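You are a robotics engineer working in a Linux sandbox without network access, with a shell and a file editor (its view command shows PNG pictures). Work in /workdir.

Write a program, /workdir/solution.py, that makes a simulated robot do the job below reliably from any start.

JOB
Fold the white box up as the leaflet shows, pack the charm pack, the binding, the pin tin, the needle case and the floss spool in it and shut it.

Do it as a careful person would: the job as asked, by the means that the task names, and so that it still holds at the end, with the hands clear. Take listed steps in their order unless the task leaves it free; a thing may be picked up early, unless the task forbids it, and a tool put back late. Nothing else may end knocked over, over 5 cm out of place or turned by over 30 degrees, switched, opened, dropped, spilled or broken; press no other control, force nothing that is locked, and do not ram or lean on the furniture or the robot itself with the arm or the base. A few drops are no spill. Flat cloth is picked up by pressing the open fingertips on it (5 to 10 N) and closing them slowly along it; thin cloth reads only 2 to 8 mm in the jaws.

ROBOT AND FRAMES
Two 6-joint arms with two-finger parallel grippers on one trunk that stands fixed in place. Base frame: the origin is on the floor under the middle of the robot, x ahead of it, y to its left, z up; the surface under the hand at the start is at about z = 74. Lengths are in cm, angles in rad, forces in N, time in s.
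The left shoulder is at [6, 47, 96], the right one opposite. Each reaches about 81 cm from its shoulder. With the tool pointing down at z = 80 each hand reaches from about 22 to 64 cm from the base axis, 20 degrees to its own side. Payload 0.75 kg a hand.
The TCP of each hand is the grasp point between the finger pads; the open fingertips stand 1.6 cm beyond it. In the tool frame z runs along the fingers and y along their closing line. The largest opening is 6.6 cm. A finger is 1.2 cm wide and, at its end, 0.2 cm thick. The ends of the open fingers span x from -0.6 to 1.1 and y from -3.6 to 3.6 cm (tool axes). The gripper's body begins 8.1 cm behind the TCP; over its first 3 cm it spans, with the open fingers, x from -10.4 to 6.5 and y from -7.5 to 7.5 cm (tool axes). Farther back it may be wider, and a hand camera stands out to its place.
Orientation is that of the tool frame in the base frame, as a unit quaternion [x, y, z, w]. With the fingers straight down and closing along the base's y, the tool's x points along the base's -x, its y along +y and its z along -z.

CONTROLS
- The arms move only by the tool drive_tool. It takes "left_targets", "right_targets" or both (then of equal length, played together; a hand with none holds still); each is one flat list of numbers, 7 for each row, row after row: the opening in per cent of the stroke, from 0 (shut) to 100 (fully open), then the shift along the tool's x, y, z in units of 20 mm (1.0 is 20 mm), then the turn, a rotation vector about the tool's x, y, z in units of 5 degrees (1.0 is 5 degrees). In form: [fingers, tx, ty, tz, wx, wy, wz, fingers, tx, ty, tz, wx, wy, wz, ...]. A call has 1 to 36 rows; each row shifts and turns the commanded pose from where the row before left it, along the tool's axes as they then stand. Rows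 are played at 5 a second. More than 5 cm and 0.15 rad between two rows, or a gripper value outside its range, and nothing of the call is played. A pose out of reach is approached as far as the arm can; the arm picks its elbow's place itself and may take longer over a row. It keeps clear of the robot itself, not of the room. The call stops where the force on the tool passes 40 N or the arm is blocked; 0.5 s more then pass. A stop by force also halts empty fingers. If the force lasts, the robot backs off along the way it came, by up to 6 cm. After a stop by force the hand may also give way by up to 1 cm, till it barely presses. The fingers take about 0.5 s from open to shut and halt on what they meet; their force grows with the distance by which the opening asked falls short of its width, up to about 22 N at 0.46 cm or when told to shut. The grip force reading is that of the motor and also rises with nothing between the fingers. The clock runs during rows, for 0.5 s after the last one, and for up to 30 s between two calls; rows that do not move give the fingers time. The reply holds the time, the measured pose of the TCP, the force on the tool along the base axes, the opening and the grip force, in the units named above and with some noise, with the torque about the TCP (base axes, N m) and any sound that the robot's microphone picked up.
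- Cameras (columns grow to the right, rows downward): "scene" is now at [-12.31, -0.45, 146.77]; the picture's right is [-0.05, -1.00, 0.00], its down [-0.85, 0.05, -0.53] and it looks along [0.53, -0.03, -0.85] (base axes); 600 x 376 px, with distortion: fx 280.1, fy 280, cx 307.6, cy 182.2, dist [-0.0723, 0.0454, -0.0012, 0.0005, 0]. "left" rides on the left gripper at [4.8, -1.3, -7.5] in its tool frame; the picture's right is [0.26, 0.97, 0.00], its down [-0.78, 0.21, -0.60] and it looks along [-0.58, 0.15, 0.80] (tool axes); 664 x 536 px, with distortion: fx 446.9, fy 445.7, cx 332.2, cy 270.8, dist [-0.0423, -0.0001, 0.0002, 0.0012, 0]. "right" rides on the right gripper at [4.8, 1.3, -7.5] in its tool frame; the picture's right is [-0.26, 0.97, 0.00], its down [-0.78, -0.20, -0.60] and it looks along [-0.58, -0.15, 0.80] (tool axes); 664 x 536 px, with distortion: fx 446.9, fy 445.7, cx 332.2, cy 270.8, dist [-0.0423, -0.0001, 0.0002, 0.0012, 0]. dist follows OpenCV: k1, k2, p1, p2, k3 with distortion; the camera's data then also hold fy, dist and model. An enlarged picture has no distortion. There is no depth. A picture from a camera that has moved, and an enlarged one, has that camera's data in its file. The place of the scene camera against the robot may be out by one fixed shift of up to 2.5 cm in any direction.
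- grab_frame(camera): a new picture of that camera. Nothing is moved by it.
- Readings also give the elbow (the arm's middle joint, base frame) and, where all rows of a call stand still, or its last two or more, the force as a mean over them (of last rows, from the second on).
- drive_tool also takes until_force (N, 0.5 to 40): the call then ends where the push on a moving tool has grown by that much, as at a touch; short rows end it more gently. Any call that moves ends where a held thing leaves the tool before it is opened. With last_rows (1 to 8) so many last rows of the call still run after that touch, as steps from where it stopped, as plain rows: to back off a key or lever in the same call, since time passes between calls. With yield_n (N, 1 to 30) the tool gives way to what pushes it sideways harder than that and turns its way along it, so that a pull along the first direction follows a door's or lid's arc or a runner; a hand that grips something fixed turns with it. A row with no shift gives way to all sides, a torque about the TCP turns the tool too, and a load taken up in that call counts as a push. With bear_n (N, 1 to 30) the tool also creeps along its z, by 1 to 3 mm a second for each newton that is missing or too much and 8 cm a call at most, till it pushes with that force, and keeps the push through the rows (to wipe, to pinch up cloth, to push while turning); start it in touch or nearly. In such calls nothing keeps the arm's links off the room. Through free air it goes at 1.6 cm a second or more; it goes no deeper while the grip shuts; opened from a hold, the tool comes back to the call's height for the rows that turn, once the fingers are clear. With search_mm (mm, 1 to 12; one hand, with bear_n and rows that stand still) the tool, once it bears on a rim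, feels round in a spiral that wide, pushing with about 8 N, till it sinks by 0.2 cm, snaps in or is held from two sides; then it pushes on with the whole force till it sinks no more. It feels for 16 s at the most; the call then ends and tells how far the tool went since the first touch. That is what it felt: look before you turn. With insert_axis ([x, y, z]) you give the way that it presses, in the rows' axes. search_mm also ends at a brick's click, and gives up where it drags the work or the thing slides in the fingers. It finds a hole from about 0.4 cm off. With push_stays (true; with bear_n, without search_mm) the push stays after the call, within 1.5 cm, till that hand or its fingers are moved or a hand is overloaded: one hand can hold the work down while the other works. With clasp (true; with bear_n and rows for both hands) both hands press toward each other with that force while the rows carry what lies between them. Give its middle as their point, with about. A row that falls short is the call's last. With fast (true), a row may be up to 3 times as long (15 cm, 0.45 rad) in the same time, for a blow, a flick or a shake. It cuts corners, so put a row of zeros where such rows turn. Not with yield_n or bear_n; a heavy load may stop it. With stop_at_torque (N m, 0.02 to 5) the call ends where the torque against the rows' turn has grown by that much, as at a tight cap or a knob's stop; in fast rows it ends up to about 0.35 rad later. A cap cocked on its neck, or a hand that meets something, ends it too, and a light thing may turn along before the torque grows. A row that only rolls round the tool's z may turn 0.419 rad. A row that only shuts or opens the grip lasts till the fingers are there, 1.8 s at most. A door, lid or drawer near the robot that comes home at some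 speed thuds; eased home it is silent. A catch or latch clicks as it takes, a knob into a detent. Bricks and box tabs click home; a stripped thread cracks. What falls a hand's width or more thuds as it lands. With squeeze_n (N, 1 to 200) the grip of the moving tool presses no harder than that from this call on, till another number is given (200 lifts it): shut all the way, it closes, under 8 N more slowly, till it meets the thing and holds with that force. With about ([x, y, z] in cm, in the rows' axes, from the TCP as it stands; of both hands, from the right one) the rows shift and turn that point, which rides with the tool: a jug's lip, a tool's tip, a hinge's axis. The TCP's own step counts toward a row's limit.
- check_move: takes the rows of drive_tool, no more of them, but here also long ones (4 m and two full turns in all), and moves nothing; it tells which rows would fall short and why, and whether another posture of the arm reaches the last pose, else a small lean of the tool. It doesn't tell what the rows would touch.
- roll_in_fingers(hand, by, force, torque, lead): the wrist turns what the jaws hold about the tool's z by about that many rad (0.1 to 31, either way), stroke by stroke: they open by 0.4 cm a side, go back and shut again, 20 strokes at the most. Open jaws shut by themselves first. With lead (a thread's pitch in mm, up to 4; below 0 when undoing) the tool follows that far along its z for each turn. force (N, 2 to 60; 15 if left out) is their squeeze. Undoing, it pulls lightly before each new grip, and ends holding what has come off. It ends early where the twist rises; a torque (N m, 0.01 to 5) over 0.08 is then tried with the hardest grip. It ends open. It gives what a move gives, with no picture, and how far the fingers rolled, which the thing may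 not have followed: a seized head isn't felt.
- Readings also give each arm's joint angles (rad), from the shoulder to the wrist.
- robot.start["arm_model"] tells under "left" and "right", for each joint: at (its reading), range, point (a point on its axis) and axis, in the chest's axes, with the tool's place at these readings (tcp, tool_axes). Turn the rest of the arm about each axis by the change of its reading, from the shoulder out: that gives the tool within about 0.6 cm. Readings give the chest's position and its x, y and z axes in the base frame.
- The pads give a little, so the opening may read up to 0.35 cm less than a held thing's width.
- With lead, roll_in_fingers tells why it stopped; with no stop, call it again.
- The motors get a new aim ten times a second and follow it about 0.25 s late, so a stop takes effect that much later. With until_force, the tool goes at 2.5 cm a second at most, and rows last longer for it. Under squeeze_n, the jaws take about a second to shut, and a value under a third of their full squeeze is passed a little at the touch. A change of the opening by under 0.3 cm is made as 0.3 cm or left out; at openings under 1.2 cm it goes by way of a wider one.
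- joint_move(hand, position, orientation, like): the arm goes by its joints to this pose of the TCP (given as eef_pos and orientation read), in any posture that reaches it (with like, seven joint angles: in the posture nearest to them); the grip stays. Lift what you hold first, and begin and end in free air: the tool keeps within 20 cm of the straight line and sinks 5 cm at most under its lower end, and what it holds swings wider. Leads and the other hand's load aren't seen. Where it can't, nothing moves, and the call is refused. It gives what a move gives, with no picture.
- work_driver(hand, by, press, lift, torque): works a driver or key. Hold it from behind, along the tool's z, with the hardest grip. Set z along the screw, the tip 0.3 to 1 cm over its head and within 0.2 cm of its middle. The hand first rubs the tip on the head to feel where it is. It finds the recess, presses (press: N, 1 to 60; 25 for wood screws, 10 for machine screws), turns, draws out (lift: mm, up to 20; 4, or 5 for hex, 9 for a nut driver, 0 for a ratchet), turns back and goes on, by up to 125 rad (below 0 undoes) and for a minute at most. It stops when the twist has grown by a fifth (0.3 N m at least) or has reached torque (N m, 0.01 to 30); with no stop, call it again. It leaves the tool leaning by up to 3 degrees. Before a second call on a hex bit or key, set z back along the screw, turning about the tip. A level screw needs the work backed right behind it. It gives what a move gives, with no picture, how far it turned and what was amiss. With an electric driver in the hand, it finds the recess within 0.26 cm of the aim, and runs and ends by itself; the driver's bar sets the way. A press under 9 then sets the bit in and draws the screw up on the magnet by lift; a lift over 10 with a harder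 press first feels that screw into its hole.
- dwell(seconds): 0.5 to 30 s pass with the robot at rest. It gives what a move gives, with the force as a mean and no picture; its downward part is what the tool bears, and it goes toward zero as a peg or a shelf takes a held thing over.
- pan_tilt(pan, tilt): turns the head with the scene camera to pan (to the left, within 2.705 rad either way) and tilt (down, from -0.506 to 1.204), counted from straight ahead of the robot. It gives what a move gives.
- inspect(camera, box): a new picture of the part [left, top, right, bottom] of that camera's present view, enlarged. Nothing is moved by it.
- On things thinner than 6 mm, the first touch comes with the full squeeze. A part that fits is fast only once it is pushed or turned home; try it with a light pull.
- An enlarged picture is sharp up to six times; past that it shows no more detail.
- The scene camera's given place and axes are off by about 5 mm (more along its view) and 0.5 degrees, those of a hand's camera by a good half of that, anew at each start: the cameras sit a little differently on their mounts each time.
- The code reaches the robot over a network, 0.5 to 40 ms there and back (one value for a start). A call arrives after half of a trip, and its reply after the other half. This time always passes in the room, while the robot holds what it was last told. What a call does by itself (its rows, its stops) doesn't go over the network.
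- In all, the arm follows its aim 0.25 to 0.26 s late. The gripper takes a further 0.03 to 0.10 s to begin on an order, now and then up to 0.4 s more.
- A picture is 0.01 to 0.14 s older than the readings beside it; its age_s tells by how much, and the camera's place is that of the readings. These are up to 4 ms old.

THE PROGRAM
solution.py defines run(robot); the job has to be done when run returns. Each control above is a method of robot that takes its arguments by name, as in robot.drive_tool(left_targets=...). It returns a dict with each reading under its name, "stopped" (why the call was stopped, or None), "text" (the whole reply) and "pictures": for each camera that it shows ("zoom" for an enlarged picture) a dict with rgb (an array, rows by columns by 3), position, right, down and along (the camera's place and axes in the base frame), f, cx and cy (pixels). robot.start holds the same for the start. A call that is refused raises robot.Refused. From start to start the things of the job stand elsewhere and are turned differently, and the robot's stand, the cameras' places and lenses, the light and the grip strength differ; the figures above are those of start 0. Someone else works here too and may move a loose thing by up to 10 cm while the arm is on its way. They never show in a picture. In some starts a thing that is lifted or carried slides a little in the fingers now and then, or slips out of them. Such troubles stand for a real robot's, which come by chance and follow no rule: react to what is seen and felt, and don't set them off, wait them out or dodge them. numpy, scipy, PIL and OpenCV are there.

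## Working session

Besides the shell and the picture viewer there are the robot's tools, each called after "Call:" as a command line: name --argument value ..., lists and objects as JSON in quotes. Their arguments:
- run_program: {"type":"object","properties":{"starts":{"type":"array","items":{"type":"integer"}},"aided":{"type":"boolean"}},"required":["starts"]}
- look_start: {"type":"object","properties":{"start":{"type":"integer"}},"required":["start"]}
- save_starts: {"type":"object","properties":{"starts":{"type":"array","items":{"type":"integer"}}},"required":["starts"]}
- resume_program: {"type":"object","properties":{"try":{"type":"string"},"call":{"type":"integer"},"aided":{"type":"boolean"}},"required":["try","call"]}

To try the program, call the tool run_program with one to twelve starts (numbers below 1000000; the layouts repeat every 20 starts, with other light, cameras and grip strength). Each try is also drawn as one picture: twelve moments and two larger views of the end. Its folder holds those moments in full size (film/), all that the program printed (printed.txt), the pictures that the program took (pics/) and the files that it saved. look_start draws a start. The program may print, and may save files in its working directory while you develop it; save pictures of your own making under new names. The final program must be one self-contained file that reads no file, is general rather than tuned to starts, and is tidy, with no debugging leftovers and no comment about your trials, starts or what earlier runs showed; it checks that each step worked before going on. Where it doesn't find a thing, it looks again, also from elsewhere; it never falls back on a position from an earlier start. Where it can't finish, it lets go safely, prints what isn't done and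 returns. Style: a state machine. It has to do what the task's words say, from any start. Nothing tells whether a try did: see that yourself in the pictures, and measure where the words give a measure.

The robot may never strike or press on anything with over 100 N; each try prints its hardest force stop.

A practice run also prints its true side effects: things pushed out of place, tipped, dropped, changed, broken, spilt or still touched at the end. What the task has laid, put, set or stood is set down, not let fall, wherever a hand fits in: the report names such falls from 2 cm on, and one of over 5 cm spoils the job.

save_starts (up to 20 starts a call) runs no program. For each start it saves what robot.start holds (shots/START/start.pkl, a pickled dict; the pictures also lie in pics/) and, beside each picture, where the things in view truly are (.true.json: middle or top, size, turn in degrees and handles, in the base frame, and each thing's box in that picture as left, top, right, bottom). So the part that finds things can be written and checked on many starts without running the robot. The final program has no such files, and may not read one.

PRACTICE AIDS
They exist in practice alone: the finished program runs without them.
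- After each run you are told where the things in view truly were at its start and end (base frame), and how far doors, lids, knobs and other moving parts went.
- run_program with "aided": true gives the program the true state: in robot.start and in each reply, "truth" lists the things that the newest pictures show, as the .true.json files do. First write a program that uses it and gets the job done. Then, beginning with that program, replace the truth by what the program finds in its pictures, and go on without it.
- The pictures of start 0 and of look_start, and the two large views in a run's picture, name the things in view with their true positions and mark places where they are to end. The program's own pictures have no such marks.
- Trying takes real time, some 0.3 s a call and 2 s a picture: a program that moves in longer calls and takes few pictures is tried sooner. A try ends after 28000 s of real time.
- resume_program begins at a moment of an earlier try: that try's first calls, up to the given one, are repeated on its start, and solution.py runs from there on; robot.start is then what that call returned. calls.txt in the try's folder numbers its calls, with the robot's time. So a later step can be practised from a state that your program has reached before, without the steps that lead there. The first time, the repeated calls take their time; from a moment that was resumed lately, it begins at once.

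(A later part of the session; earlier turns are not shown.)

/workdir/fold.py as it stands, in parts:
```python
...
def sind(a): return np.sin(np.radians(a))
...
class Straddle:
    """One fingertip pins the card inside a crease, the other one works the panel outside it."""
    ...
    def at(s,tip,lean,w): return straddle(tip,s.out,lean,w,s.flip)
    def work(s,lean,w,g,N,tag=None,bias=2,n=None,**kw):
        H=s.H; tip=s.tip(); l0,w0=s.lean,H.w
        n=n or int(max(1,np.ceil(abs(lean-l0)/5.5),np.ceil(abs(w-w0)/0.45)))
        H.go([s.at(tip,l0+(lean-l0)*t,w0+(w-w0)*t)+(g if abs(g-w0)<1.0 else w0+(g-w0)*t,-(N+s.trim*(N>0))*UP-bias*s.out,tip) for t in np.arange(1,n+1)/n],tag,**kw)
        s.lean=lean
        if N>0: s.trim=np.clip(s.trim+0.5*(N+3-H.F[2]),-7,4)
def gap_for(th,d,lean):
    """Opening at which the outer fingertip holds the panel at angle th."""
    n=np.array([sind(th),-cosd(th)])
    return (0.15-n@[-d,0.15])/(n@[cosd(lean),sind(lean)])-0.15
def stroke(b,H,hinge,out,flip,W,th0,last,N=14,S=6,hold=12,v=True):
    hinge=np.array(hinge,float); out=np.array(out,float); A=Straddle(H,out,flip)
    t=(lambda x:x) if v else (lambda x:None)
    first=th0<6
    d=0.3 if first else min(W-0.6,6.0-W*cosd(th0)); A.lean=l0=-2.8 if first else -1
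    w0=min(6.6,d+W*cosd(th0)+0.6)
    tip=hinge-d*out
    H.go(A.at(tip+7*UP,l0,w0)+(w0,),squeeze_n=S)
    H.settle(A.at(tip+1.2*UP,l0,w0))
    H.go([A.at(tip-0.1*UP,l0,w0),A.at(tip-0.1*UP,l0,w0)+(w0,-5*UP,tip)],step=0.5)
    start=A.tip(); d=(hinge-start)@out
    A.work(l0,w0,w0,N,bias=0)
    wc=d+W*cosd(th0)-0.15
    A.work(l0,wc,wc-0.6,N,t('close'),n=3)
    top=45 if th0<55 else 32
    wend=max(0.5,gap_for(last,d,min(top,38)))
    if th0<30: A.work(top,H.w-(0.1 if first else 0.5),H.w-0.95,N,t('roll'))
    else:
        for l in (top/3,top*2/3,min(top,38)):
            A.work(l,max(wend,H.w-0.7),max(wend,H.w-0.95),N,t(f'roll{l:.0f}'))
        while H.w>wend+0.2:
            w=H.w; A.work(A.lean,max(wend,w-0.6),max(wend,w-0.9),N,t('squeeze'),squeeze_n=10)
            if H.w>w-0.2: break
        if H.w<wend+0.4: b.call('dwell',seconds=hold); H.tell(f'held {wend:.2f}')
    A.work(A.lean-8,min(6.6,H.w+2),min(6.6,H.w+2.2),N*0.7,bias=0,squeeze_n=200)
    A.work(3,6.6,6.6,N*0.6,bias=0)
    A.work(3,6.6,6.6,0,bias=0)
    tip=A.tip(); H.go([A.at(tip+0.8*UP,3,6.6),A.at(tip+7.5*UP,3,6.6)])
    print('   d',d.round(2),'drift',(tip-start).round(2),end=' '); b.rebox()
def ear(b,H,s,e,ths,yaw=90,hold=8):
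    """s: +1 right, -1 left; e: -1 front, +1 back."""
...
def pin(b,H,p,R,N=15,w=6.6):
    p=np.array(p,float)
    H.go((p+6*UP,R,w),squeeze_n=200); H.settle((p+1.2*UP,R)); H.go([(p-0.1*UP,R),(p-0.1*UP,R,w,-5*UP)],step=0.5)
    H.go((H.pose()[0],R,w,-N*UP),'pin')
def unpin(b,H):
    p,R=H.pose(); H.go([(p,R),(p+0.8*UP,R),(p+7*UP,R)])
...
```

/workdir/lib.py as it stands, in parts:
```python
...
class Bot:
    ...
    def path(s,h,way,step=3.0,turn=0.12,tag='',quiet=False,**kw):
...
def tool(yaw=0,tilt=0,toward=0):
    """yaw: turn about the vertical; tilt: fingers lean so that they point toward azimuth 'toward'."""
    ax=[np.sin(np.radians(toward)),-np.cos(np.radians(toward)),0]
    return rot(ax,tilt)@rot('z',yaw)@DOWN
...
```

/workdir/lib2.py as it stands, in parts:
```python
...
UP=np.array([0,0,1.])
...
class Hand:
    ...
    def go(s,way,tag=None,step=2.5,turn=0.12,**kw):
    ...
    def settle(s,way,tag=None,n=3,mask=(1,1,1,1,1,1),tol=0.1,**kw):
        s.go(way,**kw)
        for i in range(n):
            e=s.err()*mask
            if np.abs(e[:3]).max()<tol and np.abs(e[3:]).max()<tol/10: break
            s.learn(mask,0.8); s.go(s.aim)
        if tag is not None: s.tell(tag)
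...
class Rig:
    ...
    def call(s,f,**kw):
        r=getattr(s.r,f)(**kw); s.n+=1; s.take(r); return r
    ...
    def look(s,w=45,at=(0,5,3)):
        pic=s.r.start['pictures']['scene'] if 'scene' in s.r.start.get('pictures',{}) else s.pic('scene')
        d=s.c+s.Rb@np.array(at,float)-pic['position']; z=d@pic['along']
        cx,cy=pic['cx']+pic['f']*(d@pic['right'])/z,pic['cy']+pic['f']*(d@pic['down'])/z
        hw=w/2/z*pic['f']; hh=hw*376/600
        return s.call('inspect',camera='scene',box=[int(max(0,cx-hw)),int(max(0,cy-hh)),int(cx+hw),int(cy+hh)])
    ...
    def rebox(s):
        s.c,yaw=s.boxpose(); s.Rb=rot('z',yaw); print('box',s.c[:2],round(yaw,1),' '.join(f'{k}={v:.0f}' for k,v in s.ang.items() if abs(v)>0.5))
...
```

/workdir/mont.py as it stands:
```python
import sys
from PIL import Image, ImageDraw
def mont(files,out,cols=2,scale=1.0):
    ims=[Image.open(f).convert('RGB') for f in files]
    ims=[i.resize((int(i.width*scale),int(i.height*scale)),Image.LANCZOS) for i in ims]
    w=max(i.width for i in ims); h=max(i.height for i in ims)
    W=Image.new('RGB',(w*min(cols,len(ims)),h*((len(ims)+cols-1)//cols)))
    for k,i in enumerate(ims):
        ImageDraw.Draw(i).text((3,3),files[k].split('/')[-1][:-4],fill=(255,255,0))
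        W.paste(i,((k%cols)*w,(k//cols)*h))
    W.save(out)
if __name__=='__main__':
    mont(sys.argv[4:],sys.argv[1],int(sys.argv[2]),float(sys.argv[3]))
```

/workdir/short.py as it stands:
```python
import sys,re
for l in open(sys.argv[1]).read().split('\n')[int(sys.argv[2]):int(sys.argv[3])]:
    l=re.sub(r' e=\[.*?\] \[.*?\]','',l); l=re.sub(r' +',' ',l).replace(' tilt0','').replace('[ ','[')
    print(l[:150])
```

Call:
run_program --starts '[0]' --aided true

```text
start 0: the program ran to its end; ended at 217 s after 146 calls; force stops 0; side effects: kit box left front ear is still touched; picture: runs/016_start0/film.png
truly, at the start (base frame, cm): white box middle [43.1, 22.2, 74.1], turned -6.0 degrees; charm pack middle [52.4, -8.8, 75.7], turned -86.0 degrees; white box inside top [43.1, 22.4, 74.3], turned -6.0 degrees; binding middle [47.4, -16.4, 75.9], turned -90.0 degrees; pin tin middle [42.4, -8.4, 75.7], turned -90.0 degrees; needle case middle [33.4, -10.0, 75.6], turned -96.0 degrees; floss spool middle [37.9, -16.9, 76.0], turned -90.0 degrees; white box left side middle [31.6, 23.5, 74.1], turned to 0.0 degrees (shut 90.0, open 0.0); white box front wall middle [41.8, 10.2, 74.1], turned to -0.0 degrees (shut 90.0, open 0.0); white box wall top middle [41.5, 7.5, 74.1], turned to -0.0 degrees (shut 90.0, open 0.0); white box left front ear middle [30.3, 11.3, 74.1], turned to -0.0 degrees (shut 90.0, open 0.0); white box back wall middle [44.5, 34.2, 74.1], turned to -0.0 degrees (shut 90.0, open 0.0); white box right side middle [54.6, 20.9, 74.1], turned to 0.0 degrees (shut 90.0, open 0.0); white box inner wall middle [41.2, 4.8, 74.1], turned to 0.0 degrees (shut 90.0, open 0.0); white box left back ear middle [33.0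, 35.4, 74.1], turned to 0.0 degrees (shut 90.0, open 0.0); white box right front ear middle [53.2, 8.8, 74.1], turned to -0.0 degrees (shut 90.0, open 0.0)
truly, at the end (base frame, cm): white box middle [31.3, 24.9, 74.1], turned -18.0 degrees; charm pack middle [52.4, -8.8, 75.7], turned -86.0 degrees; white box inside top [31.3, 25.0, 74.3], turned -18.0 degrees; binding middle [47.4, -16.4, 75.9], turned -90.0 degrees; pin tin middle [42.4, -8.4, 75.7], turned -90.0 degrees; needle case middle [33.4, -10.0, 75.6], turned -96.0 degrees; floss spool middle [37.9, -16.9, 76.0], turned -90.0 degrees; white box right front ear middle [37.4, 10.1, 76.2], turned to -0.1 degrees (shut 90.0, open 0.0); white box right side middle [41.2, 21.7, 76.2], turned to 60.1 degrees (shut 90.0, open 0.0); white box front wall middle [27.6, 13.4, 74.2], turned to 0.2 degrees (shut 90.0, open 0.0); white box wall top middle [26.8, 10.8, 74.2], turned to -0.0 degrees (shut 90.0, open 0.0); white box inner wall middle [26.0, 8.2, 74.2], turned to -0.0 degrees (shut 90.0, open 0.0); kit box parts board middle [43.4, -12.4, 74.4], turned -90.0 degrees; white box right back ear middle [44.8, 33.2, 76.2], turned to 0.2 degrees (shut 90.0, open 0.0); white box left side middle [22.0, 27.8, 76.5], turned to 76.6 degrees (shut 90.0, open 0.0); white box back wall middle [34.9, 36.4, 74.1], turned to 0.0 degrees (shut 90.0, open 0.0)
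truly, parts that move: white box left side turns from 90 (shut) to 0 (open) degrees: 0 at the start, 0 to 131.7 on the way, 76.6 at the end; white box front wall turns from 90 (shut) to 0 (open) degrees: -0 at the start, -0 to 0.3 on the way, 0.2 at the end; white box wall top turns from 90 (shut) to 0 (open) degrees: -0 at the start, -0 to -0 on the way, -0 at the end; white box left front ear turns from 90 (shut) to 0 (open) degrees: -0 at the start, -0.1 to 4.2 on the way, 4.2 at the end; white box back wall turns from 90 (shut) to 0 (open) degrees: -0 at the start, -0 to 0.2 on the way, 0 at the end; white box right side turns from 90 (shut) to 0 (open) degrees: 0 at the start, 0 to 119.9 on the way, 60.1 at the end; white box inner wall turns from 90 (shut) to 0 (open) degrees: 0 at the start, 0 to 0 on the way, -0 at the end; white box left back ear turns from 90 (shut) to 0 (open) degrees: 0 at the start, -0.1 to 0.4 on the way, -0.1 at the end
15] [-1.7  2.2  1.8] F=[ 2  2 19] w=4.06 | Rs=3
   d 0.37 drift [-0.69 -0.18  0.04] box [37.  19.9] -9.3 Ls=77 Rs=3
[86] close l p=[11.4  4.1 -0.3] e=[ 0.09  0.01 -0.02] [-0.1  0.1 -0.2] F=[ 6 -2 17] w=5.05 | 
[87] roll l p=[10.5  4.   1.4] e=[-0.17 -0.05 -0.14] [-2.3  1.9  1.8] F=[-1  1 21] w=3.99 | Rs=8
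   d 0.32 drift [-0.1  -0.2   0.02] box [36.9 20.1] -9.5 Ls=77 Rs=8
[99] close l p=[10.9  4.1 -0.2] e=[ 0.03 -0.   -0.03] [ 0.2  0.  -0.1] F=[ 7  0 16] w=5.91 | 
[100] roll l p=[10.   4.1  1.9] e=[0.13 0.08 0.18] [-2.4  1.1  2.5] F=[ 7  1 18] w=5.25 | Rs=61
   d 1.2 drift [-0.16 -0.22  0.01] box [36.7 20.2] -9.6 Ls=77 Rs=27
[111] close l p=[10.3  4.1 -0.2] e=[-0.03 -0.02 -0.03] [ 0.3  0.4 -0.3] F=[ 4 -1 18] w=5.87 | Rs=27
[112] roll l p=[9.2 4.  1.7] e=[-0.05 -0.03 -0.02] [-1.7  1.5  1.7] F=[-1  1 20] w=4.82 | Rs=83
   d 1.83 drift [-0.04 -0.23  0.03] box [36.6 20.2] -9.7 Ls=77 Rs=40
[123] close l p=[ 9.7  4.1 -0.2] e=[-0.06 -0.02 -0.02] [ 0.4  0.2 -0.3] F=[ 4 -1 19] w=5.71 | Rs=41
[124] roll15 l p=[9.3 4.2 0.5] e=[0.02 0.05 0.04] [0.  0.8 0.8] F=[ 6  0 19] w=4.95 | Rs=67
[125] roll30 l p=[8.7 4.2 1. ] e=[0.01 0.03 0.05] [-0.6  0.3  2.1] F=[-2  0 19] w=4.12 | Rs=91
[126] roll38 l p=[8.2 4.1 1.1] e=[-0.05  0.02 -0.02] [-1.3  1.2  1.8] F=[-2  2 18] w=3.3 | Rs=107
[127] squeeze l p=[7.9 4.1 0.7] e=[-0.12 -0.   -0.16] [-1.1  0.7  0.9] F=[-2  2 19] w=2.21 | Rs=119
   STOP stopped in row 2 (left hand): the held thing left the tool; the commanded pose is now the 
[128] squeeze l p=[8.  4.1 0.7] e=[0.35 0.08 0.19] [-0.8 -0.1  0.8] F=[0 1 0] w=1.29 | box[-0.4  0.   0.1] yaw-0 tilt0 Rs=120
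[129] held 1.43 l p=[8.1 4.1 0.8] e=[0.45 0.06 0.27] [-0.8 -0.3  0.8] F=[0 0 1] w=1.29 | box[-0.4  0.   0.1] yaw-0 tilt0 Rs=118
   d 2.35 drift [ 0.12 -0.06 -0.  ] box [35.3 20.8] -10.0 Ls=77 Rs=66
[141] ear50 l p=[ 12.9 -12.3   1.8] e=[ 0.2   0.15 -0.87] [ 0.   0.2 -0.6] F=[15 -9 -3] w=6.57 | box[-1.9  0.7  0.1] yaw-4 tilt0 Rs=59
[142] ear100 l p=[ 10.5 -10.4   2.4] e=[-0.3  -0.51 -0.29] [0.  0.2 0.2] F=[11 -8 -4] w=6.57 | box[-3.6  2.2  0.1] yaw-7 tilt0 
[143] ear150 l p=[11.7 -6.9  2.6] e=[-0.33 -0.05 -0.15] [-0.   0.4  0.1] F=[-1  0 -3] w=6.57 | box[-3.6  2.9  0.1] yaw-5 tilt0 
[144] squeeze l p=[ 9.2 -6.2  2.8] e=[0.21 0.14 0.08] [ 0.  -0.1  0.1] F=[10 -6 -3] w=0.99 | box[-3.6  2.9  0.1] yaw-6 tilt0 
[146] off l p=[ 11.2 -10.6   7. ] e=[ 0.08  0.52 -0.67] [ 0.6  0.5 -0. ] F=[ 1  0 -5] w=6.57 | box[-4.6  3.3  0.1] yaw-9 tilt0 LF=4 Rs=60
box [31.3 24.9] -18.7 Ls=77 LF=4 Rs=60
```

```bash
cd /workdir; python3 short.py runs/016_start0/printed.txt 0 34
```

```text
box [43.1 22.2] -6.4 
[10] pin l p=[-0.1 3.1 -0.1] F=[-3 2 15] w=6.57 | 
[11] drag l p=[-4.8 1.2 -0.1] F=[11 2 15] w=6.47 | box[-4.4 -1.9 0.1] yaw-2 
[12] fix l p=[-5.8 0.3 -0.1] F=[9 4 14] w=6.5 | box[-5.4 -2.8 0.1] yaw-2 
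[13] fix l p=[-5.8 0.3 -0.1] F=[9 3 15] w=6.5 | box[-5.5 -2.8 0.1] yaw-2 
box [37.3 20. ] -8.3 
[21] close l p=[-11.3 4. -0.1] F=[-6 3 17] w=4.92 | 
[22] roll l p=[-10.4 4.1 1.5] F=[-14 3 27] w=4.69 | box[0.1 -0.1 0.1] yaw-1 Ls=47
 d 0.27 drift [0.57 -0.25 0.03] box [37.6 19.7] -9.0 Ls=18
[33] close l p=[-10.7 4.1 -0. ] F=[-2 1 14] w=5.51 | Ls=18
[34] roll l p=[-9.7 4.3 1.6] F=[-10 -1 25] w=4.69 | Ls=73
 d 1.27 drift [-0.03 0.02 0.03] box [37.7 19.7] -9.2 Ls=34
[43] close l p=[-10. 4.1 -0.1] F=[-2 -1 17] w=5.74 | Ls=34
[44] roll15 l p=[-9.7 4.2 0.6] F=[-8 0 20] w=5.18 | Ls=58
[45] roll30 l p=[-9.1 4.2 1. ] F=[-10 1 22] w=4.29 | Ls=83
[46] roll38 l p=[-8.5 4.2 0.9] F=[-10 -1 21] w=3.17 | Ls=104
[47] squeeze l p=[-8.1 4.2 0.6] F=[-9 1 18] w=2.15 | Ls=116
[48] squeeze l p=[-8. 4.2 0.4] F=[-9 -1 18] w=1.35 | Ls=129
[49] held 1.24 l p=[-7.9 4.2 0.4] F=[-6 -1 17] w=1.25 | Ls=132
 d 2.07 drift [-0.16 0.06 -0. ] box [37.7 19.7] -9.5 Ls=77
[61] close l p=[11.4 4. -0.3] F=[5 -1 18] w=4.95 | Ls=77
[62] roll l p=[10.5 4. 1.4] F=[-4 3 22] w=4.03 | 
 d 0.23 drift [-0.03 -0.25 0.04] box [37.7 19.8] -9.2 Ls=77
[74] close l p=[11.4 4.1 -0.3] F=[4 1 17] w=5.08 | 
[75] roll l p=[10.2 4.1 1.4] F=[2 2 19] w=4.06 | Rs=3
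 d 0.37 drift [-0.69 -0.18 0.04] box [37. 19.9] -9.3 Ls=77 Rs=3
[86] close l p=[11.4 4.1 -0.3] F=[6 -2 17] w=5.05 | 
[87] roll l p=[10.5 4. 1.4] F=[-1 1 21] w=3.99 | Rs=8
 d 0.32 drift [-0.1 -0.2 0.02] box [36.9 20.1] -9.5 Ls=77 Rs=8
[99] close l p=[10.9 4.1 -0.2] F=[7 0 16] w=5.91 | 
[100] roll l p=[10. 4.1 1.9] F=[7 1 18] w=5.25 | Rs=61
 d 1.2 drift [-0.16 -0.22 0.01] box [36.7 20.2] -9.6 Ls=77 Rs=27
[111] close l p=[10.3 4.1 -0.2] F=[4 -1 18] w=5.87 | Rs=27
[112] roll l p=[9.2 4. 1.7] F=[-1 1 20] w=4.82 | Rs=83
```

```bash
cd /workdir; cat > solution.py <<'EOF'
import sys; sys.path.insert(0,'/workdir')
from fold import *
def shot(b,H,A):
    pic=b.r.start['pictures']['left'] if 0 else None
    b.call('inspect',camera='left',box=[330,150,560,335] if A.flip>0 else [120,90,350,275])
def run(robot):
    robot.start=robot.drive_tool(left_targets=[100,0,0,0,0,0,0])
    b=Rig(robot); H=b.L; b.rebox()
    for l0,S,N,v in ((-2.8,6,14,4),(-4.5,6,14,4),(-2.8,10,20,4),(-4.5,4,14,4)):
        print('---',l0,S,N)
        out=U; hinge=np.array([9.15,v,0]); A=Straddle(H,out,1); A.lean=l0; w0=5.7; tip=hinge-0.3*out
        H.go(A.at(tip+7*UP,l0,w0)+(w0,),squeeze_n=S)
        H.settle(A.at(tip+1.2*UP,l0,w0))
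        H.go([A.at(tip-0.1*UP,l0,w0),A.at(tip-0.1*UP,l0,w0)+(w0,-5*UP,tip)],step=0.5)
        A.work(l0,w0,w0,N,'press',bias=0)
        A.work(l0,4.95,4.35,N,'close',n=3); print('grip',b.last['left_finger_force'],A.tip().round(2))
        if S==6: shot(b,H,A)
        for l in (4,10,16,22):
            A.work(l,H.w,H.w-0.9,N,f'roll{l}'); print('grip',b.last['left_finger_force'],A.tip().round(2))
            if S==6 and l in (10,16): shot(b,H,A)
            if H.w<4.4: break
        A.work(3,6.6,6.6,N*0.6,bias=0,squeeze_n=200); A.work(3,6.6,6.6,0,bias=0)
        tip=A.tip(); H.go([A.at(tip+0.8*UP,3,6.6),A.at(tip+4*UP,3,6.6)]); b.rebox()
        p=np.array([12,v,0.]); H.go([(p+4*UP,tool(-90),0),(p+UP,tool(-90)),(p,tool(-90),0,-8*UP),(p+3*UP,tool(-90))],step=1); b.rebox()
EOF
grep -n "" runs/016_start0/calls.txt | sed -n '50,56p'
```

```text
50:50 73.3 s drive_tool
51:51 75.5 s drive_tool
52:52 76.3 s drive_tool
53:53 77.6 s drive_tool
54:54 80.1 s drive_tool
55:55 81.2 s drive_tool
56:56 81.9 s drive_tool
```

Call:
resume_program --try "016_start0" --call 53 --aided true

```text
start 0: the program ran to its end; ended at 144 s after 60 calls; force stops 0; side effects: none; picture: runs/017_start0/film.png
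truly, at the start (base frame, cm): white box middle [43.1, 22.2, 74.1], turned -6.0 degrees; charm pack middle [52.4, -8.8, 75.7], turned -86.0 degrees; white box inside top [43.1, 22.4, 74.3], turned -6.0 degrees; binding middle [47.4, -16.4, 75.9], turned -90.0 degrees; pin tin middle [42.4, -8.4, 75.7], turned -90.0 degrees; needle case middle [33.4, -10.0, 75.6], turned -96.0 degrees; floss spool middle [37.9, -16.9, 76.0], turned -90.0 degrees; white box left side middle [31.6, 23.5, 74.1], turned to 0.0 degrees (shut 90.0, open 0.0); white box front wall middle [41.8, 10.2, 74.1], turned to -0.0 degrees (shut 90.0, open 0.0); white box wall top middle [41.5, 7.5, 74.1], turned to -0.0 degrees (shut 90.0, open 0.0); white box left front ear middle [30.3, 11.3, 74.1], turned to -0.0 degrees (shut 90.0, open 0.0); white box back wall middle [44.5, 34.2, 74.1], turned to -0.0 degrees (shut 90.0, open 0.0); white box right side middle [54.6, 20.9, 74.1], turned to 0.0 degrees (shut 90.0, open 0.0); white box inner wall middle [41.2, 4.8, 74.1], turned to 0.0 degrees (shut 90.0, open 0.0); white box left back ear middle [33.0, 35.4, 74.1], turned to 0.0 degrees (shut 90.0, open 0.0); white box right front ear middle [53.2, 8.8, 74.1], turned to -0.0 degrees (shut 90.0, open 0.0)
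truly, at the end (base frame, cm): white box middle [35.3, 20.5, 74.1], turned -7.0 degrees; charm pack middle [52.4, -8.8, 75.7], turned -86.0 degrees; white box inside top [35.4, 20.6, 74.3], turned -7.0 degrees; binding middle [47.4, -16.4, 75.9], turned -90.0 degrees; pin tin middle [42.4, -8.4, 75.7], turned -90.0 degrees; needle case middle [33.4, -10.0, 75.6], turned -96.0 degrees; floss spool middle [37.9, -16.9, 76.0], turned -90.0 degrees; white box right side middle [46.8, 19.0, 74.4], turned to 6.1 degrees (shut 90.0, open 0.0); white box right back ear middle [48.3, 30.9, 74.4], turned to 0.2 degrees (shut 90.0, open 0.0); white box back wall middle [36.9, 32.4, 74.2], turned to 0.0 degrees (shut 90.0, open 0.0); white box right front ear middle [45.2, 6.8, 74.4], turned to 0.0 degrees (shut 90.0, open 0.0); white box right lid wing middle [48.9, 42.8, 74.2], turned to 0.4 degrees (shut 90.0, open 0.0); white box front wall middle [33.8, 8.5, 74.2], turned to 0.3 degrees (shut 90.0, open 0.0); white box left side middle [25.7, 21.7, 76.5], turned to 76.9 degrees (shut 90.0, open 0.0); white box wall top middle [33.4, 5.8, 74.2], turned to -0.0 degrees (shut 90.0, open 0.0); white box left back ear middle [27.3, 33.6, 76.5], turned to -0.1 degrees (shut 90.0, open 0.0)
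truly, parts that move: white box left side turns from 90 (shut) to 0 (open) degrees: 0 at the start, 0 to 131.7 on the way, 76.9 at the end; white box front wall turns from 90 (shut) to 0 (open) degrees: -0 at the start, -0 to 0.5 on the way, 0.3 at the end; white box wall top turns from 90 (shut) to 0 (open) degrees: -0 at the start, -0 to -0 on the way, -0 at the end; white box left front ear turns from 90 (shut) to 0 (open) degrees: -0 at the start, -0.1 to -0 on the way, -0.1 at the end; white box back wall turns from 90 (shut) to 0 (open) degrees: -0 at the start, -0 to 0.4 on the way, 0 at the end; white box right side turns from 90 (shut) to 0 (open) degrees: 0 at the start, 0 to 27.8 on the way, 6.1 at the end; white box inner wall turns from 90 (shut) to 0 (open) degrees: 0 at the start, 0 to 0 on the way, 0 at the end; white box left back ear turns from 90 (shut) to 0 (open) degrees: 0 at the start, -0.1 to 0.4 on the way, -0.1 at the end
  0 18] w=5.78 | Ls=77
[7] close l p=[11.4  4.  -0.3] e=[ 0.09 -0.01 -0.  ] [ 0.1 -0.1 -0.1] F=[ 8 -2 18] w=5.08 | 
grip 6.6 [ 8.82  4.03 -0.2 ]
[9] roll4 l p=[11.4  4.   0. ] e=[ 0.02 -0.01  0.04] [-0.2  0.5 -0.2] F=[ 8 -1 17] w=5.05 | Rs=7
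grip 5.4 [ 8.85  4.03 -0.14]
[10] roll10 l p=[11.3  4.   0.3] e=[ 0.01  0.02 -0.03] [-0.2  0.6  0. ] F=[10 -1 17] w=5.02 | Rs=13
grip 5.0 [ 8.87  4.04 -0.13]
[12] roll16 l p=[11.3  4.1  0.6] e=[0.03 0.01 0.02] [-0.5  0.5  0.5] F=[11 -2 16] w=5.02 | Rs=19
grip 4.9 [ 8.89  4.03 -0.09]
[14] roll22 l p=[10.9  4.1  0.7] e=[-0.36  0.08 -0.17] [-0.4  1.3  1.3] F=[ 5 -2 18] w=4.16 | Rs=3
grip 0.1 [ 8.91  4.06 -0.05]
box [37.4 19.9] -9.6 Ls=77 Rs=3
box [37.1 20. ] -9.5 Ls=77 Rs=3
--- -4.5 6 14
[25] press l p=[11.9  4.  -0.2] e=[0.07 0.   0.01] [ 0.  -0.3 -0.1] F=[-11   3  15] w=5.54 | 
[26] close l p=[12.2  4.  -0.3] e=[ 0.6  -0.   -0.08] [ 0.2 -1.2 -0.1] F=[11 -3 11] w=4.88 | box[0.2 0.  0.1] yaw-0 tilt0 
grip 4.4 [ 9.8   3.97 -0.18]
[28] roll4 l p=[11.9  4.  -0.1] e=[-0.34 -0.01 -0.06] [0.2 1.  0.2] F=[ 2  0 22] w=4.03 | box[0.2 0.  0.3] yaw-0 tilt1 Rs=1
grip 0.8 [ 9.88  3.95 -0.17]
box [37.1 20. ] -9.5 Ls=77 Rs=3
box [36.6 20.2] -9.0 Ls=77 Rs=3
--- -2.8 10 20
[39] press l p=[11.9  4.  -0.3] e=[ 0.09 -0.01 -0.02] [ 0.1 -0.4 -0.5] F=[-3 -1 25] w=5.84 | Rs=3
[40] close l p=[11.5  4.  -0.3] e=[ 0.03 -0.04  0.01] [ 0.4  0.1 -0.7] F=[ 3  0 24] w=4.95 | 
grip 7.3 [ 9.01  3.99 -0.18]
[41] roll4 l p=[11.5  4.   0. ] e=[ 0.01 -0.01  0.01] [-0.4  0.5 -0.6] F=[ 7 -1 21] w=4.88 | Rs=10
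grip 10.5 [ 9.05  4.01 -0.14]
[42] roll10 l p=[11.5  4.   0.3] e=[ 0.01 -0.03 -0.02] [-0.2  0.8 -0.6] F=[10 -2 19] w=4.88 | Rs=16
grip 10.1 [ 9.06  4.01 -0.13]
[43] roll16 l p=[11.4  4.   0.5] e=[-0.01 -0.02 -0.  ] [-0.2  1.  -0.4] F=[12 -2 22] w=4.85 | Rs=22
grip 9.4 [ 9.05  4.   -0.09]
[44] roll22 l p=[11.3  4.   0.8] e=[ 0.03 -0.   -0.02] [-0.2  1.1  0.4] F=[12 -3 22] w=4.82 | Rs=28
grip 8.2 [ 9.08  3.98 -0.06]
box [36.4 20.2] -8.9 Ls=77 Rs=7
box [36.  20.4] -8.4 Ls=77 Rs=6
--- -4.5 4 14
[53] press l p=[11.8  4.1 -0.2] e=[ 0.    0.03 -0.04] [ 0.3 -0.3 -0.7] F=[-8  3 21] w=5.48 | Rs=6
[54] close l p=[12.   4.1 -0.3] e=[ 0.54 -0.04 -0.03] [ 0.2 -0.9 -0.6] F=[ 6 -2 14] w=4.85 | box[ 0.2 -0.1  0.1] yaw0 tilt0 
grip 4.3 [ 9.63  4.15 -0.12]
[55] roll4 l p=[11.9  4.1  0. ] e=[-0.17 -0.02 -0.02] [-0.2  0.5 -0.1] F=[ 1  0 20] w=4.39 | box[ 0.2 -0.1  0.1] yaw0 tilt0 Rs=8
grip 4.8 [ 9.69  4.13 -0.11]
box [35.8 20.4] -8.6 Ls=77 Rs=6
box [35.3 20.5] -7.5 Ls=77 Rs=6
```

```bash
cd /workdir; ls runs/017_start0/pics | grep png; python3 mont.py v/a.png 2 0.8 $(ls runs/017_start0/pics/*zoom.png | head -4)
```

```text
076_zoom.png
080_zoom.png
082_zoom.png
099_zoom.png
```

View /workdir/v/a.png

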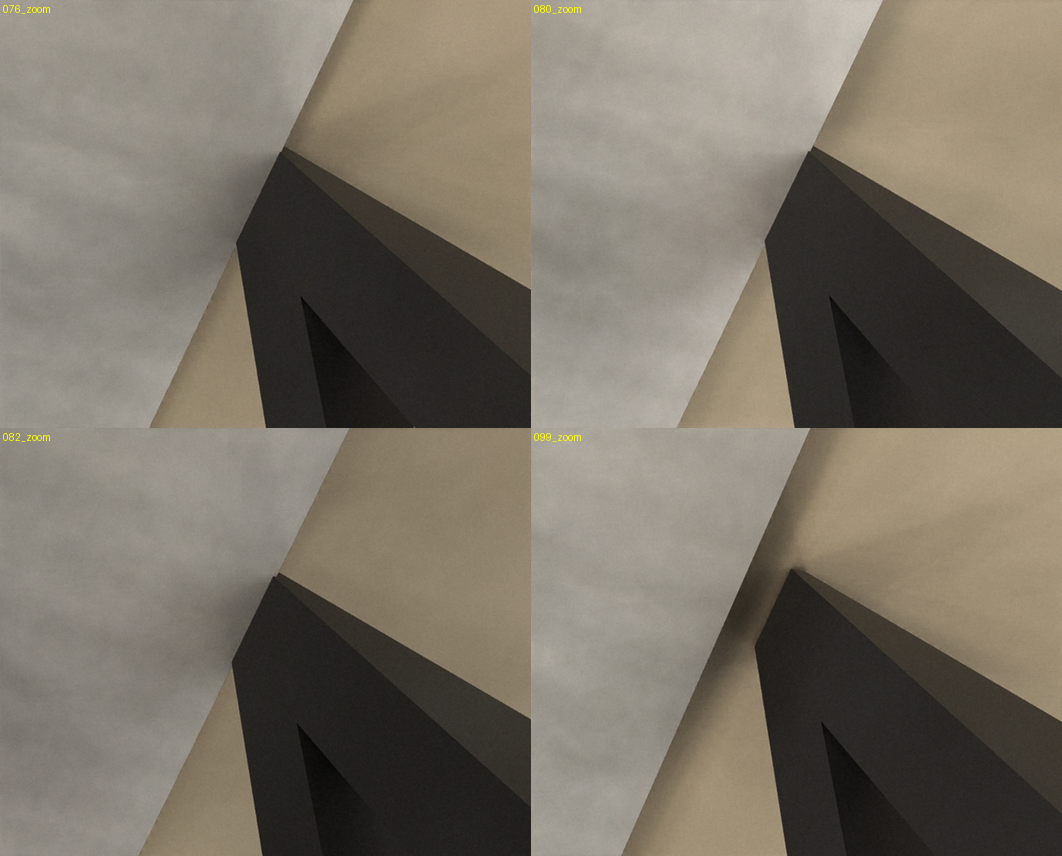

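```bash
cd /workdir; python3 - <<'EOF'
s=open('fold.py').read()
s=s.replace("    first=th0<6\n","    first=th0<6\n    if th0<12: N,S=N+5,11\n")
s=s.replace("A.lean=l0=-2.8 if first","A.lean=l0=-2.5 if first")
s=s.replace("sind(lean)])-0.15","sind(lean)])-0.3")
s=s.replace("""        while H.w>wend+0.2:
            w=H.w; A.work(A.lean,max(wend,w-0.6),max(wend,w-0.9),N,t('squeeze'),squeeze_n=10)
            if H.w>w-0.2: break""","""        for i in range(7):
            w=H.w; A.work(A.lean,max(wend,w-0.6),max(wend,w-0.9),N,t('squeeze'),squeeze_n=10)
            if not b.last['stopped'] and (H.w>w-0.2 or H.w<wend+0.2): break""")
open('fold.py','w').write(s)
EOF
cat > solution.py <<'EOF'
import sys; sys.path.insert(0,'/workdir')
from fold import *
def run(robot):
    robot.start=robot.drive_tool(left_targets=[100,0,0,0,0,0,0])
    b=Rig(robot); L,R=b.L,b.R; b.rebox()
    for i in range(6):
        if b.ang['Rs']<74: stroke(b,L,(9.15,4,0),U,1,4.8,b.ang['Rs'],140,v=False)
    L.go(((0,-3,12),tool(0))); L.go(((9,-5,10),tool(90)))
    Rp=tool(80,38,80)
    R.go(((-5,-30,16),Rp),step=4)
    pin(b,R,(0,-16,0),Rp,16)
    ear(b,L,1,-1,b.ang['Rs'])
    L.go(((0,-3,12),tool(90)))
    ear(b,L,-1,-1,b.ang['Ls'])
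    L.go(((0,3,12),tool(90))); unpin(b,R); b.look()
EOF
```

```text
(no output)
```

Call:
resume_program --try "016_start0" --call 53 --aided true

```text
start 0: the program ran to its end; ended at 225 s after 90 calls; force stops 0; side effects: none; picture: runs/018_start0/film.png
truly, at the start (base frame, cm): white box middle [43.1, 22.2, 74.1], turned -6.0 degrees; charm pack middle [52.4, -8.8, 75.7], turned -86.0 degrees; white box inside top [43.1, 22.4, 74.3], turned -6.0 degrees; binding middle [47.4, -16.4, 75.9], turned -90.0 degrees; pin tin middle [42.4, -8.4, 75.7], turned -90.0 degrees; needle case middle [33.4, -10.0, 75.6], turned -96.0 degrees; floss spool middle [37.9, -16.9, 76.0], turned -90.0 degrees; white box left side middle [31.6, 23.5, 74.1], turned to 0.0 degrees (shut 90.0, open 0.0); white box front wall middle [41.8, 10.2, 74.1], turned to -0.0 degrees (shut 90.0, open 0.0); white box wall top middle [41.5, 7.5, 74.1], turned to -0.0 degrees (shut 90.0, open 0.0); white box left front ear middle [30.3, 11.3, 74.1], turned to -0.0 degrees (shut 90.0, open 0.0); white box back wall middle [44.5, 34.2, 74.1], turned to -0.0 degrees (shut 90.0, open 0.0); white box right side middle [54.6, 20.9, 74.1], turned to 0.0 degrees (shut 90.0, open 0.0); white box inner wall middle [41.2, 4.8, 74.1], turned to 0.0 degrees (shut 90.0, open 0.0); white box left back ear middle [33.0, 35.4, 74.1], turned to 0.0 degrees (shut 90.0, open 0.0); white box right front ear middle [53.2, 8.8, 74.1], turned to -0.0 degrees (shut 90.0, open 0.0)
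truly, at the end (base frame, cm): white box middle [35.4, 21.2, 74.2], turned -6.0 degrees; charm pack middle [52.4, -8.8, 75.7], turned -86.0 degrees; white box inside top [35.4, 21.4, 74.3], turned -6.0 degrees; pin tin middle [42.4, -8.4, 75.7], turned -90.0 degrees; needle case middle [33.4, -10.0, 75.6], turned -96.0 degrees; floss spool middle [37.9, -16.9, 76.0], turned -90.0 degrees; white box inner wall middle [33.5, 3.8, 74.2], turned to 0.3 degrees (shut 90.0, open 0.0); white box wall top middle [33.8, 6.5, 74.2], turned to -0.3 degrees (shut 90.0, open 0.0); white box front wall middle [34.1, 9.2, 74.2], turned to -0.0 degrees (shut 90.0, open 0.0); white box left front ear middle [24.4, 10.1, 76.5], turned to -0.1 degrees (shut 90.0, open 0.0); white box right front ear middle [41.7, 11.8, 77.4], turned to 102.7 degrees (shut 90.0, open 0.0); white box right side middle [45.3, 20.1, 76.4], turned to 69.5 degrees (shut 90.0, open 0.0); white box left side middle [25.8, 22.3, 76.5], turned to 76.8 degrees (shut 90.0, open 0.0); white box right back ear middle [46.7, 32.1, 76.4], turned to -1.2 degrees (shut 90.0, open 0.0); white box back wall middle [36.7, 33.2, 74.1], turned to 0.0 degrees (shut 90.0, open 0.0); kit box parts board middle [43.4, -12.4, 74.4], turned -90.0 degrees
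truly, parts that move: white box left side turns from 90 (shut) to 0 (open) degrees: 0 at the start, 0 to 77.2 on the way, 76.8 at the end; white box front wall turns from 90 (shut) to 0 (open) degrees: -0 at the start, -8.2 to 0.3 on the way, -0 at the end; white box wall top turns from 90 (shut) to 0 (open) degrees: -0 at the start, -0.5 to 3.2 on the way, -0.3 at the end; white box left front ear turns from 90 (shut) to 0 (open) degrees: -0 at the start, -0.1 to -0 on the way, -0.1 at the end; white box back wall turns from 90 (shut) to 0 (open) degrees: -0 at the start, -0 to 1.7 on the way, 0 at the end; white box right side turns from 90 (shut) to 0 (open) degrees: 0 at the start, 0 to 135.3 on the way, 69.5 at the end; white box inner wall turns from 90 (shut) to 0 (open) degrees: 0 at the start, 0 to 3.3 on the way, 0.3 at the end; white box left back ear turns from 90 (shut) to 0 (open) degrees: 0 at the start, -0.1 to 0 on the way, -0.1 at the end
box [37.7 19.7] -9.5 Ls=77
   d 0.29 drift [-0.23 -0.22  0.03] box [37.5 19.9] -9.6 Ls=77 Rs=3
   d 0.31 drift [ 0.12 -0.42  0.02] box [37.3 19.9] -9.2 Ls=77 Rs=18
   d 1.43 drift [-0.23 -0.16  0.04] box [37.  20.1] -9.2 Ls=77 Rs=36
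[50] held 1.16 l p=[7.8 4.1 0.5] e=[0.15 0.01 0.06] [-1.7  0.8  1.6] F=[ 3  4 16] w=1.29 | Ls=77 Rs=135 RB=-2 RF=-2
   d 2.17 drift [-0.25 -0.18  0.04] box [36.5 20.2] -9.6 Ls=77 Rs=80 RB=-1 RF=-1
[62] pin r p=[  0.2 -15.5   0.8] e=[-0.    0.01  0.  ] [-0.   0.1  0.4] F=[-1 -5 17] w=6.6 | box[0.1 0.4 0.2] yaw0 tilt0 Rs=80 RB=-1 RF=-1
[68] ear50 l p=[ 11.9 -12.4   2.7] e=[0.24 0.05 0.  ] [-0.  -0.2 -0.6] F=[ 16 -11  -4] w=6.53 | box[0.1 0.4 0.2] yaw0 tilt0 Rs=94 RF=21
[69] ear100 l p=[  9.7 -11.2   3.5] e=[-0.1  -1.34  0.79] [-1.  -1.2 -0.3] F=[ 14 -12  -2] w=6.47 | box[-0.5  0.6  0.4] yaw2 tilt2 Bw=2 Fw=-8 Wt=3 Rs=99 RF=48 Iw=3
[70] ear150 l p=[10.5 -7.1  2.9] e=[-0.51 -0.27  0.2 ] [-0.3  0.4 -0.2] F=[-2 -1 -3] w=6.57 | box[-1.3  0.8  0.2] yaw3 tilt0 Bw=0 Fw=-0 Wt=-0 Rs=82 RF=133 Iw=0
[71] squeeze l p=[ 9.1 -6.   2.6] e=[ 0.12  0.28 -0.09] [ 0.2  0.2 -0.3] F=[12 -6 -4] w=0.96 | box[-1.3  0.8  0.2] yaw3 tilt0 Rs=75 RF=172
[73] off l p=[ 10.1 -10.1   6.8] e=[-0.01  1.01 -0.86] [1.1 0.8 0.2] F=[ 1  0 -4] w=6.6 | box[-1.3  0.8  0.2] yaw3 tilt0 Rs=70 RF=103
box [35.4 21.2] -6.3 Ls=77 Rs=70 RB=-1 RF=103 Iw=1
[80] ear50 l p=[ -9.6 -11.7   8.8] e=[2.29 0.76 6.13] [-0.   0.5 -0.1] F=[-6  6  1] w=6.6 | 
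[81] ear100 l p=[-7.7 -9.3  8.3] e=[2.39 0.58 5.6 ] [ 0.5  0.7 -0.1] F=[ 5 -6 -3] w=6.6 | 
[82] ear150 l p=[-8.8 -6.3  8.4] e=[2.47 0.51 5.68] [ 0.1  0.1 -0.3] F=[ 5 -7 -3] w=6.6 | 
[83] squeeze l p=[-6.7 -5.8  8.9] e=[2.29 0.52 6.23] [-0.6 -0.1  0.1] F=[-4  4  1] w=0.99 | 
[85] off l p=[-8.1 -9.9 13. ] e=[2.25 1.18 5.25] [0.6 0.5 0.1] F=[ 0  0 -5] w=6.57 | 
box [35.4 21.2] -6.3 Ls=77 Rs=70 RB=-1 RF=103 Iw=1
```

```bash
cd /workdir; ls runs/018_start0/film runs/018_start0/pics | grep png | tr '\n' ' '; python3 - <<'EOF'
from PIL import Image
import glob
fs=sorted(glob.glob('runs/018_start0/film/*.png'))
print(Image.open(fs[0]).size)
EOF
python3 mont.py v/a.png 2 1 $(ls runs/018_start0/film/*.png | tail -3) $(ls runs/018_start0/pics/*zoom.png | tail -1)
```

```text
00_76s.png 01_89s.png 02_95s.png 03_106s.png 04_119s.png 05_126s.png 06_150s.png 07_159s.png 08_177s.png 09_202s.png 10_218s.png 11_225s.png 171_scene.png 172_zoom.png (640, 400)
```

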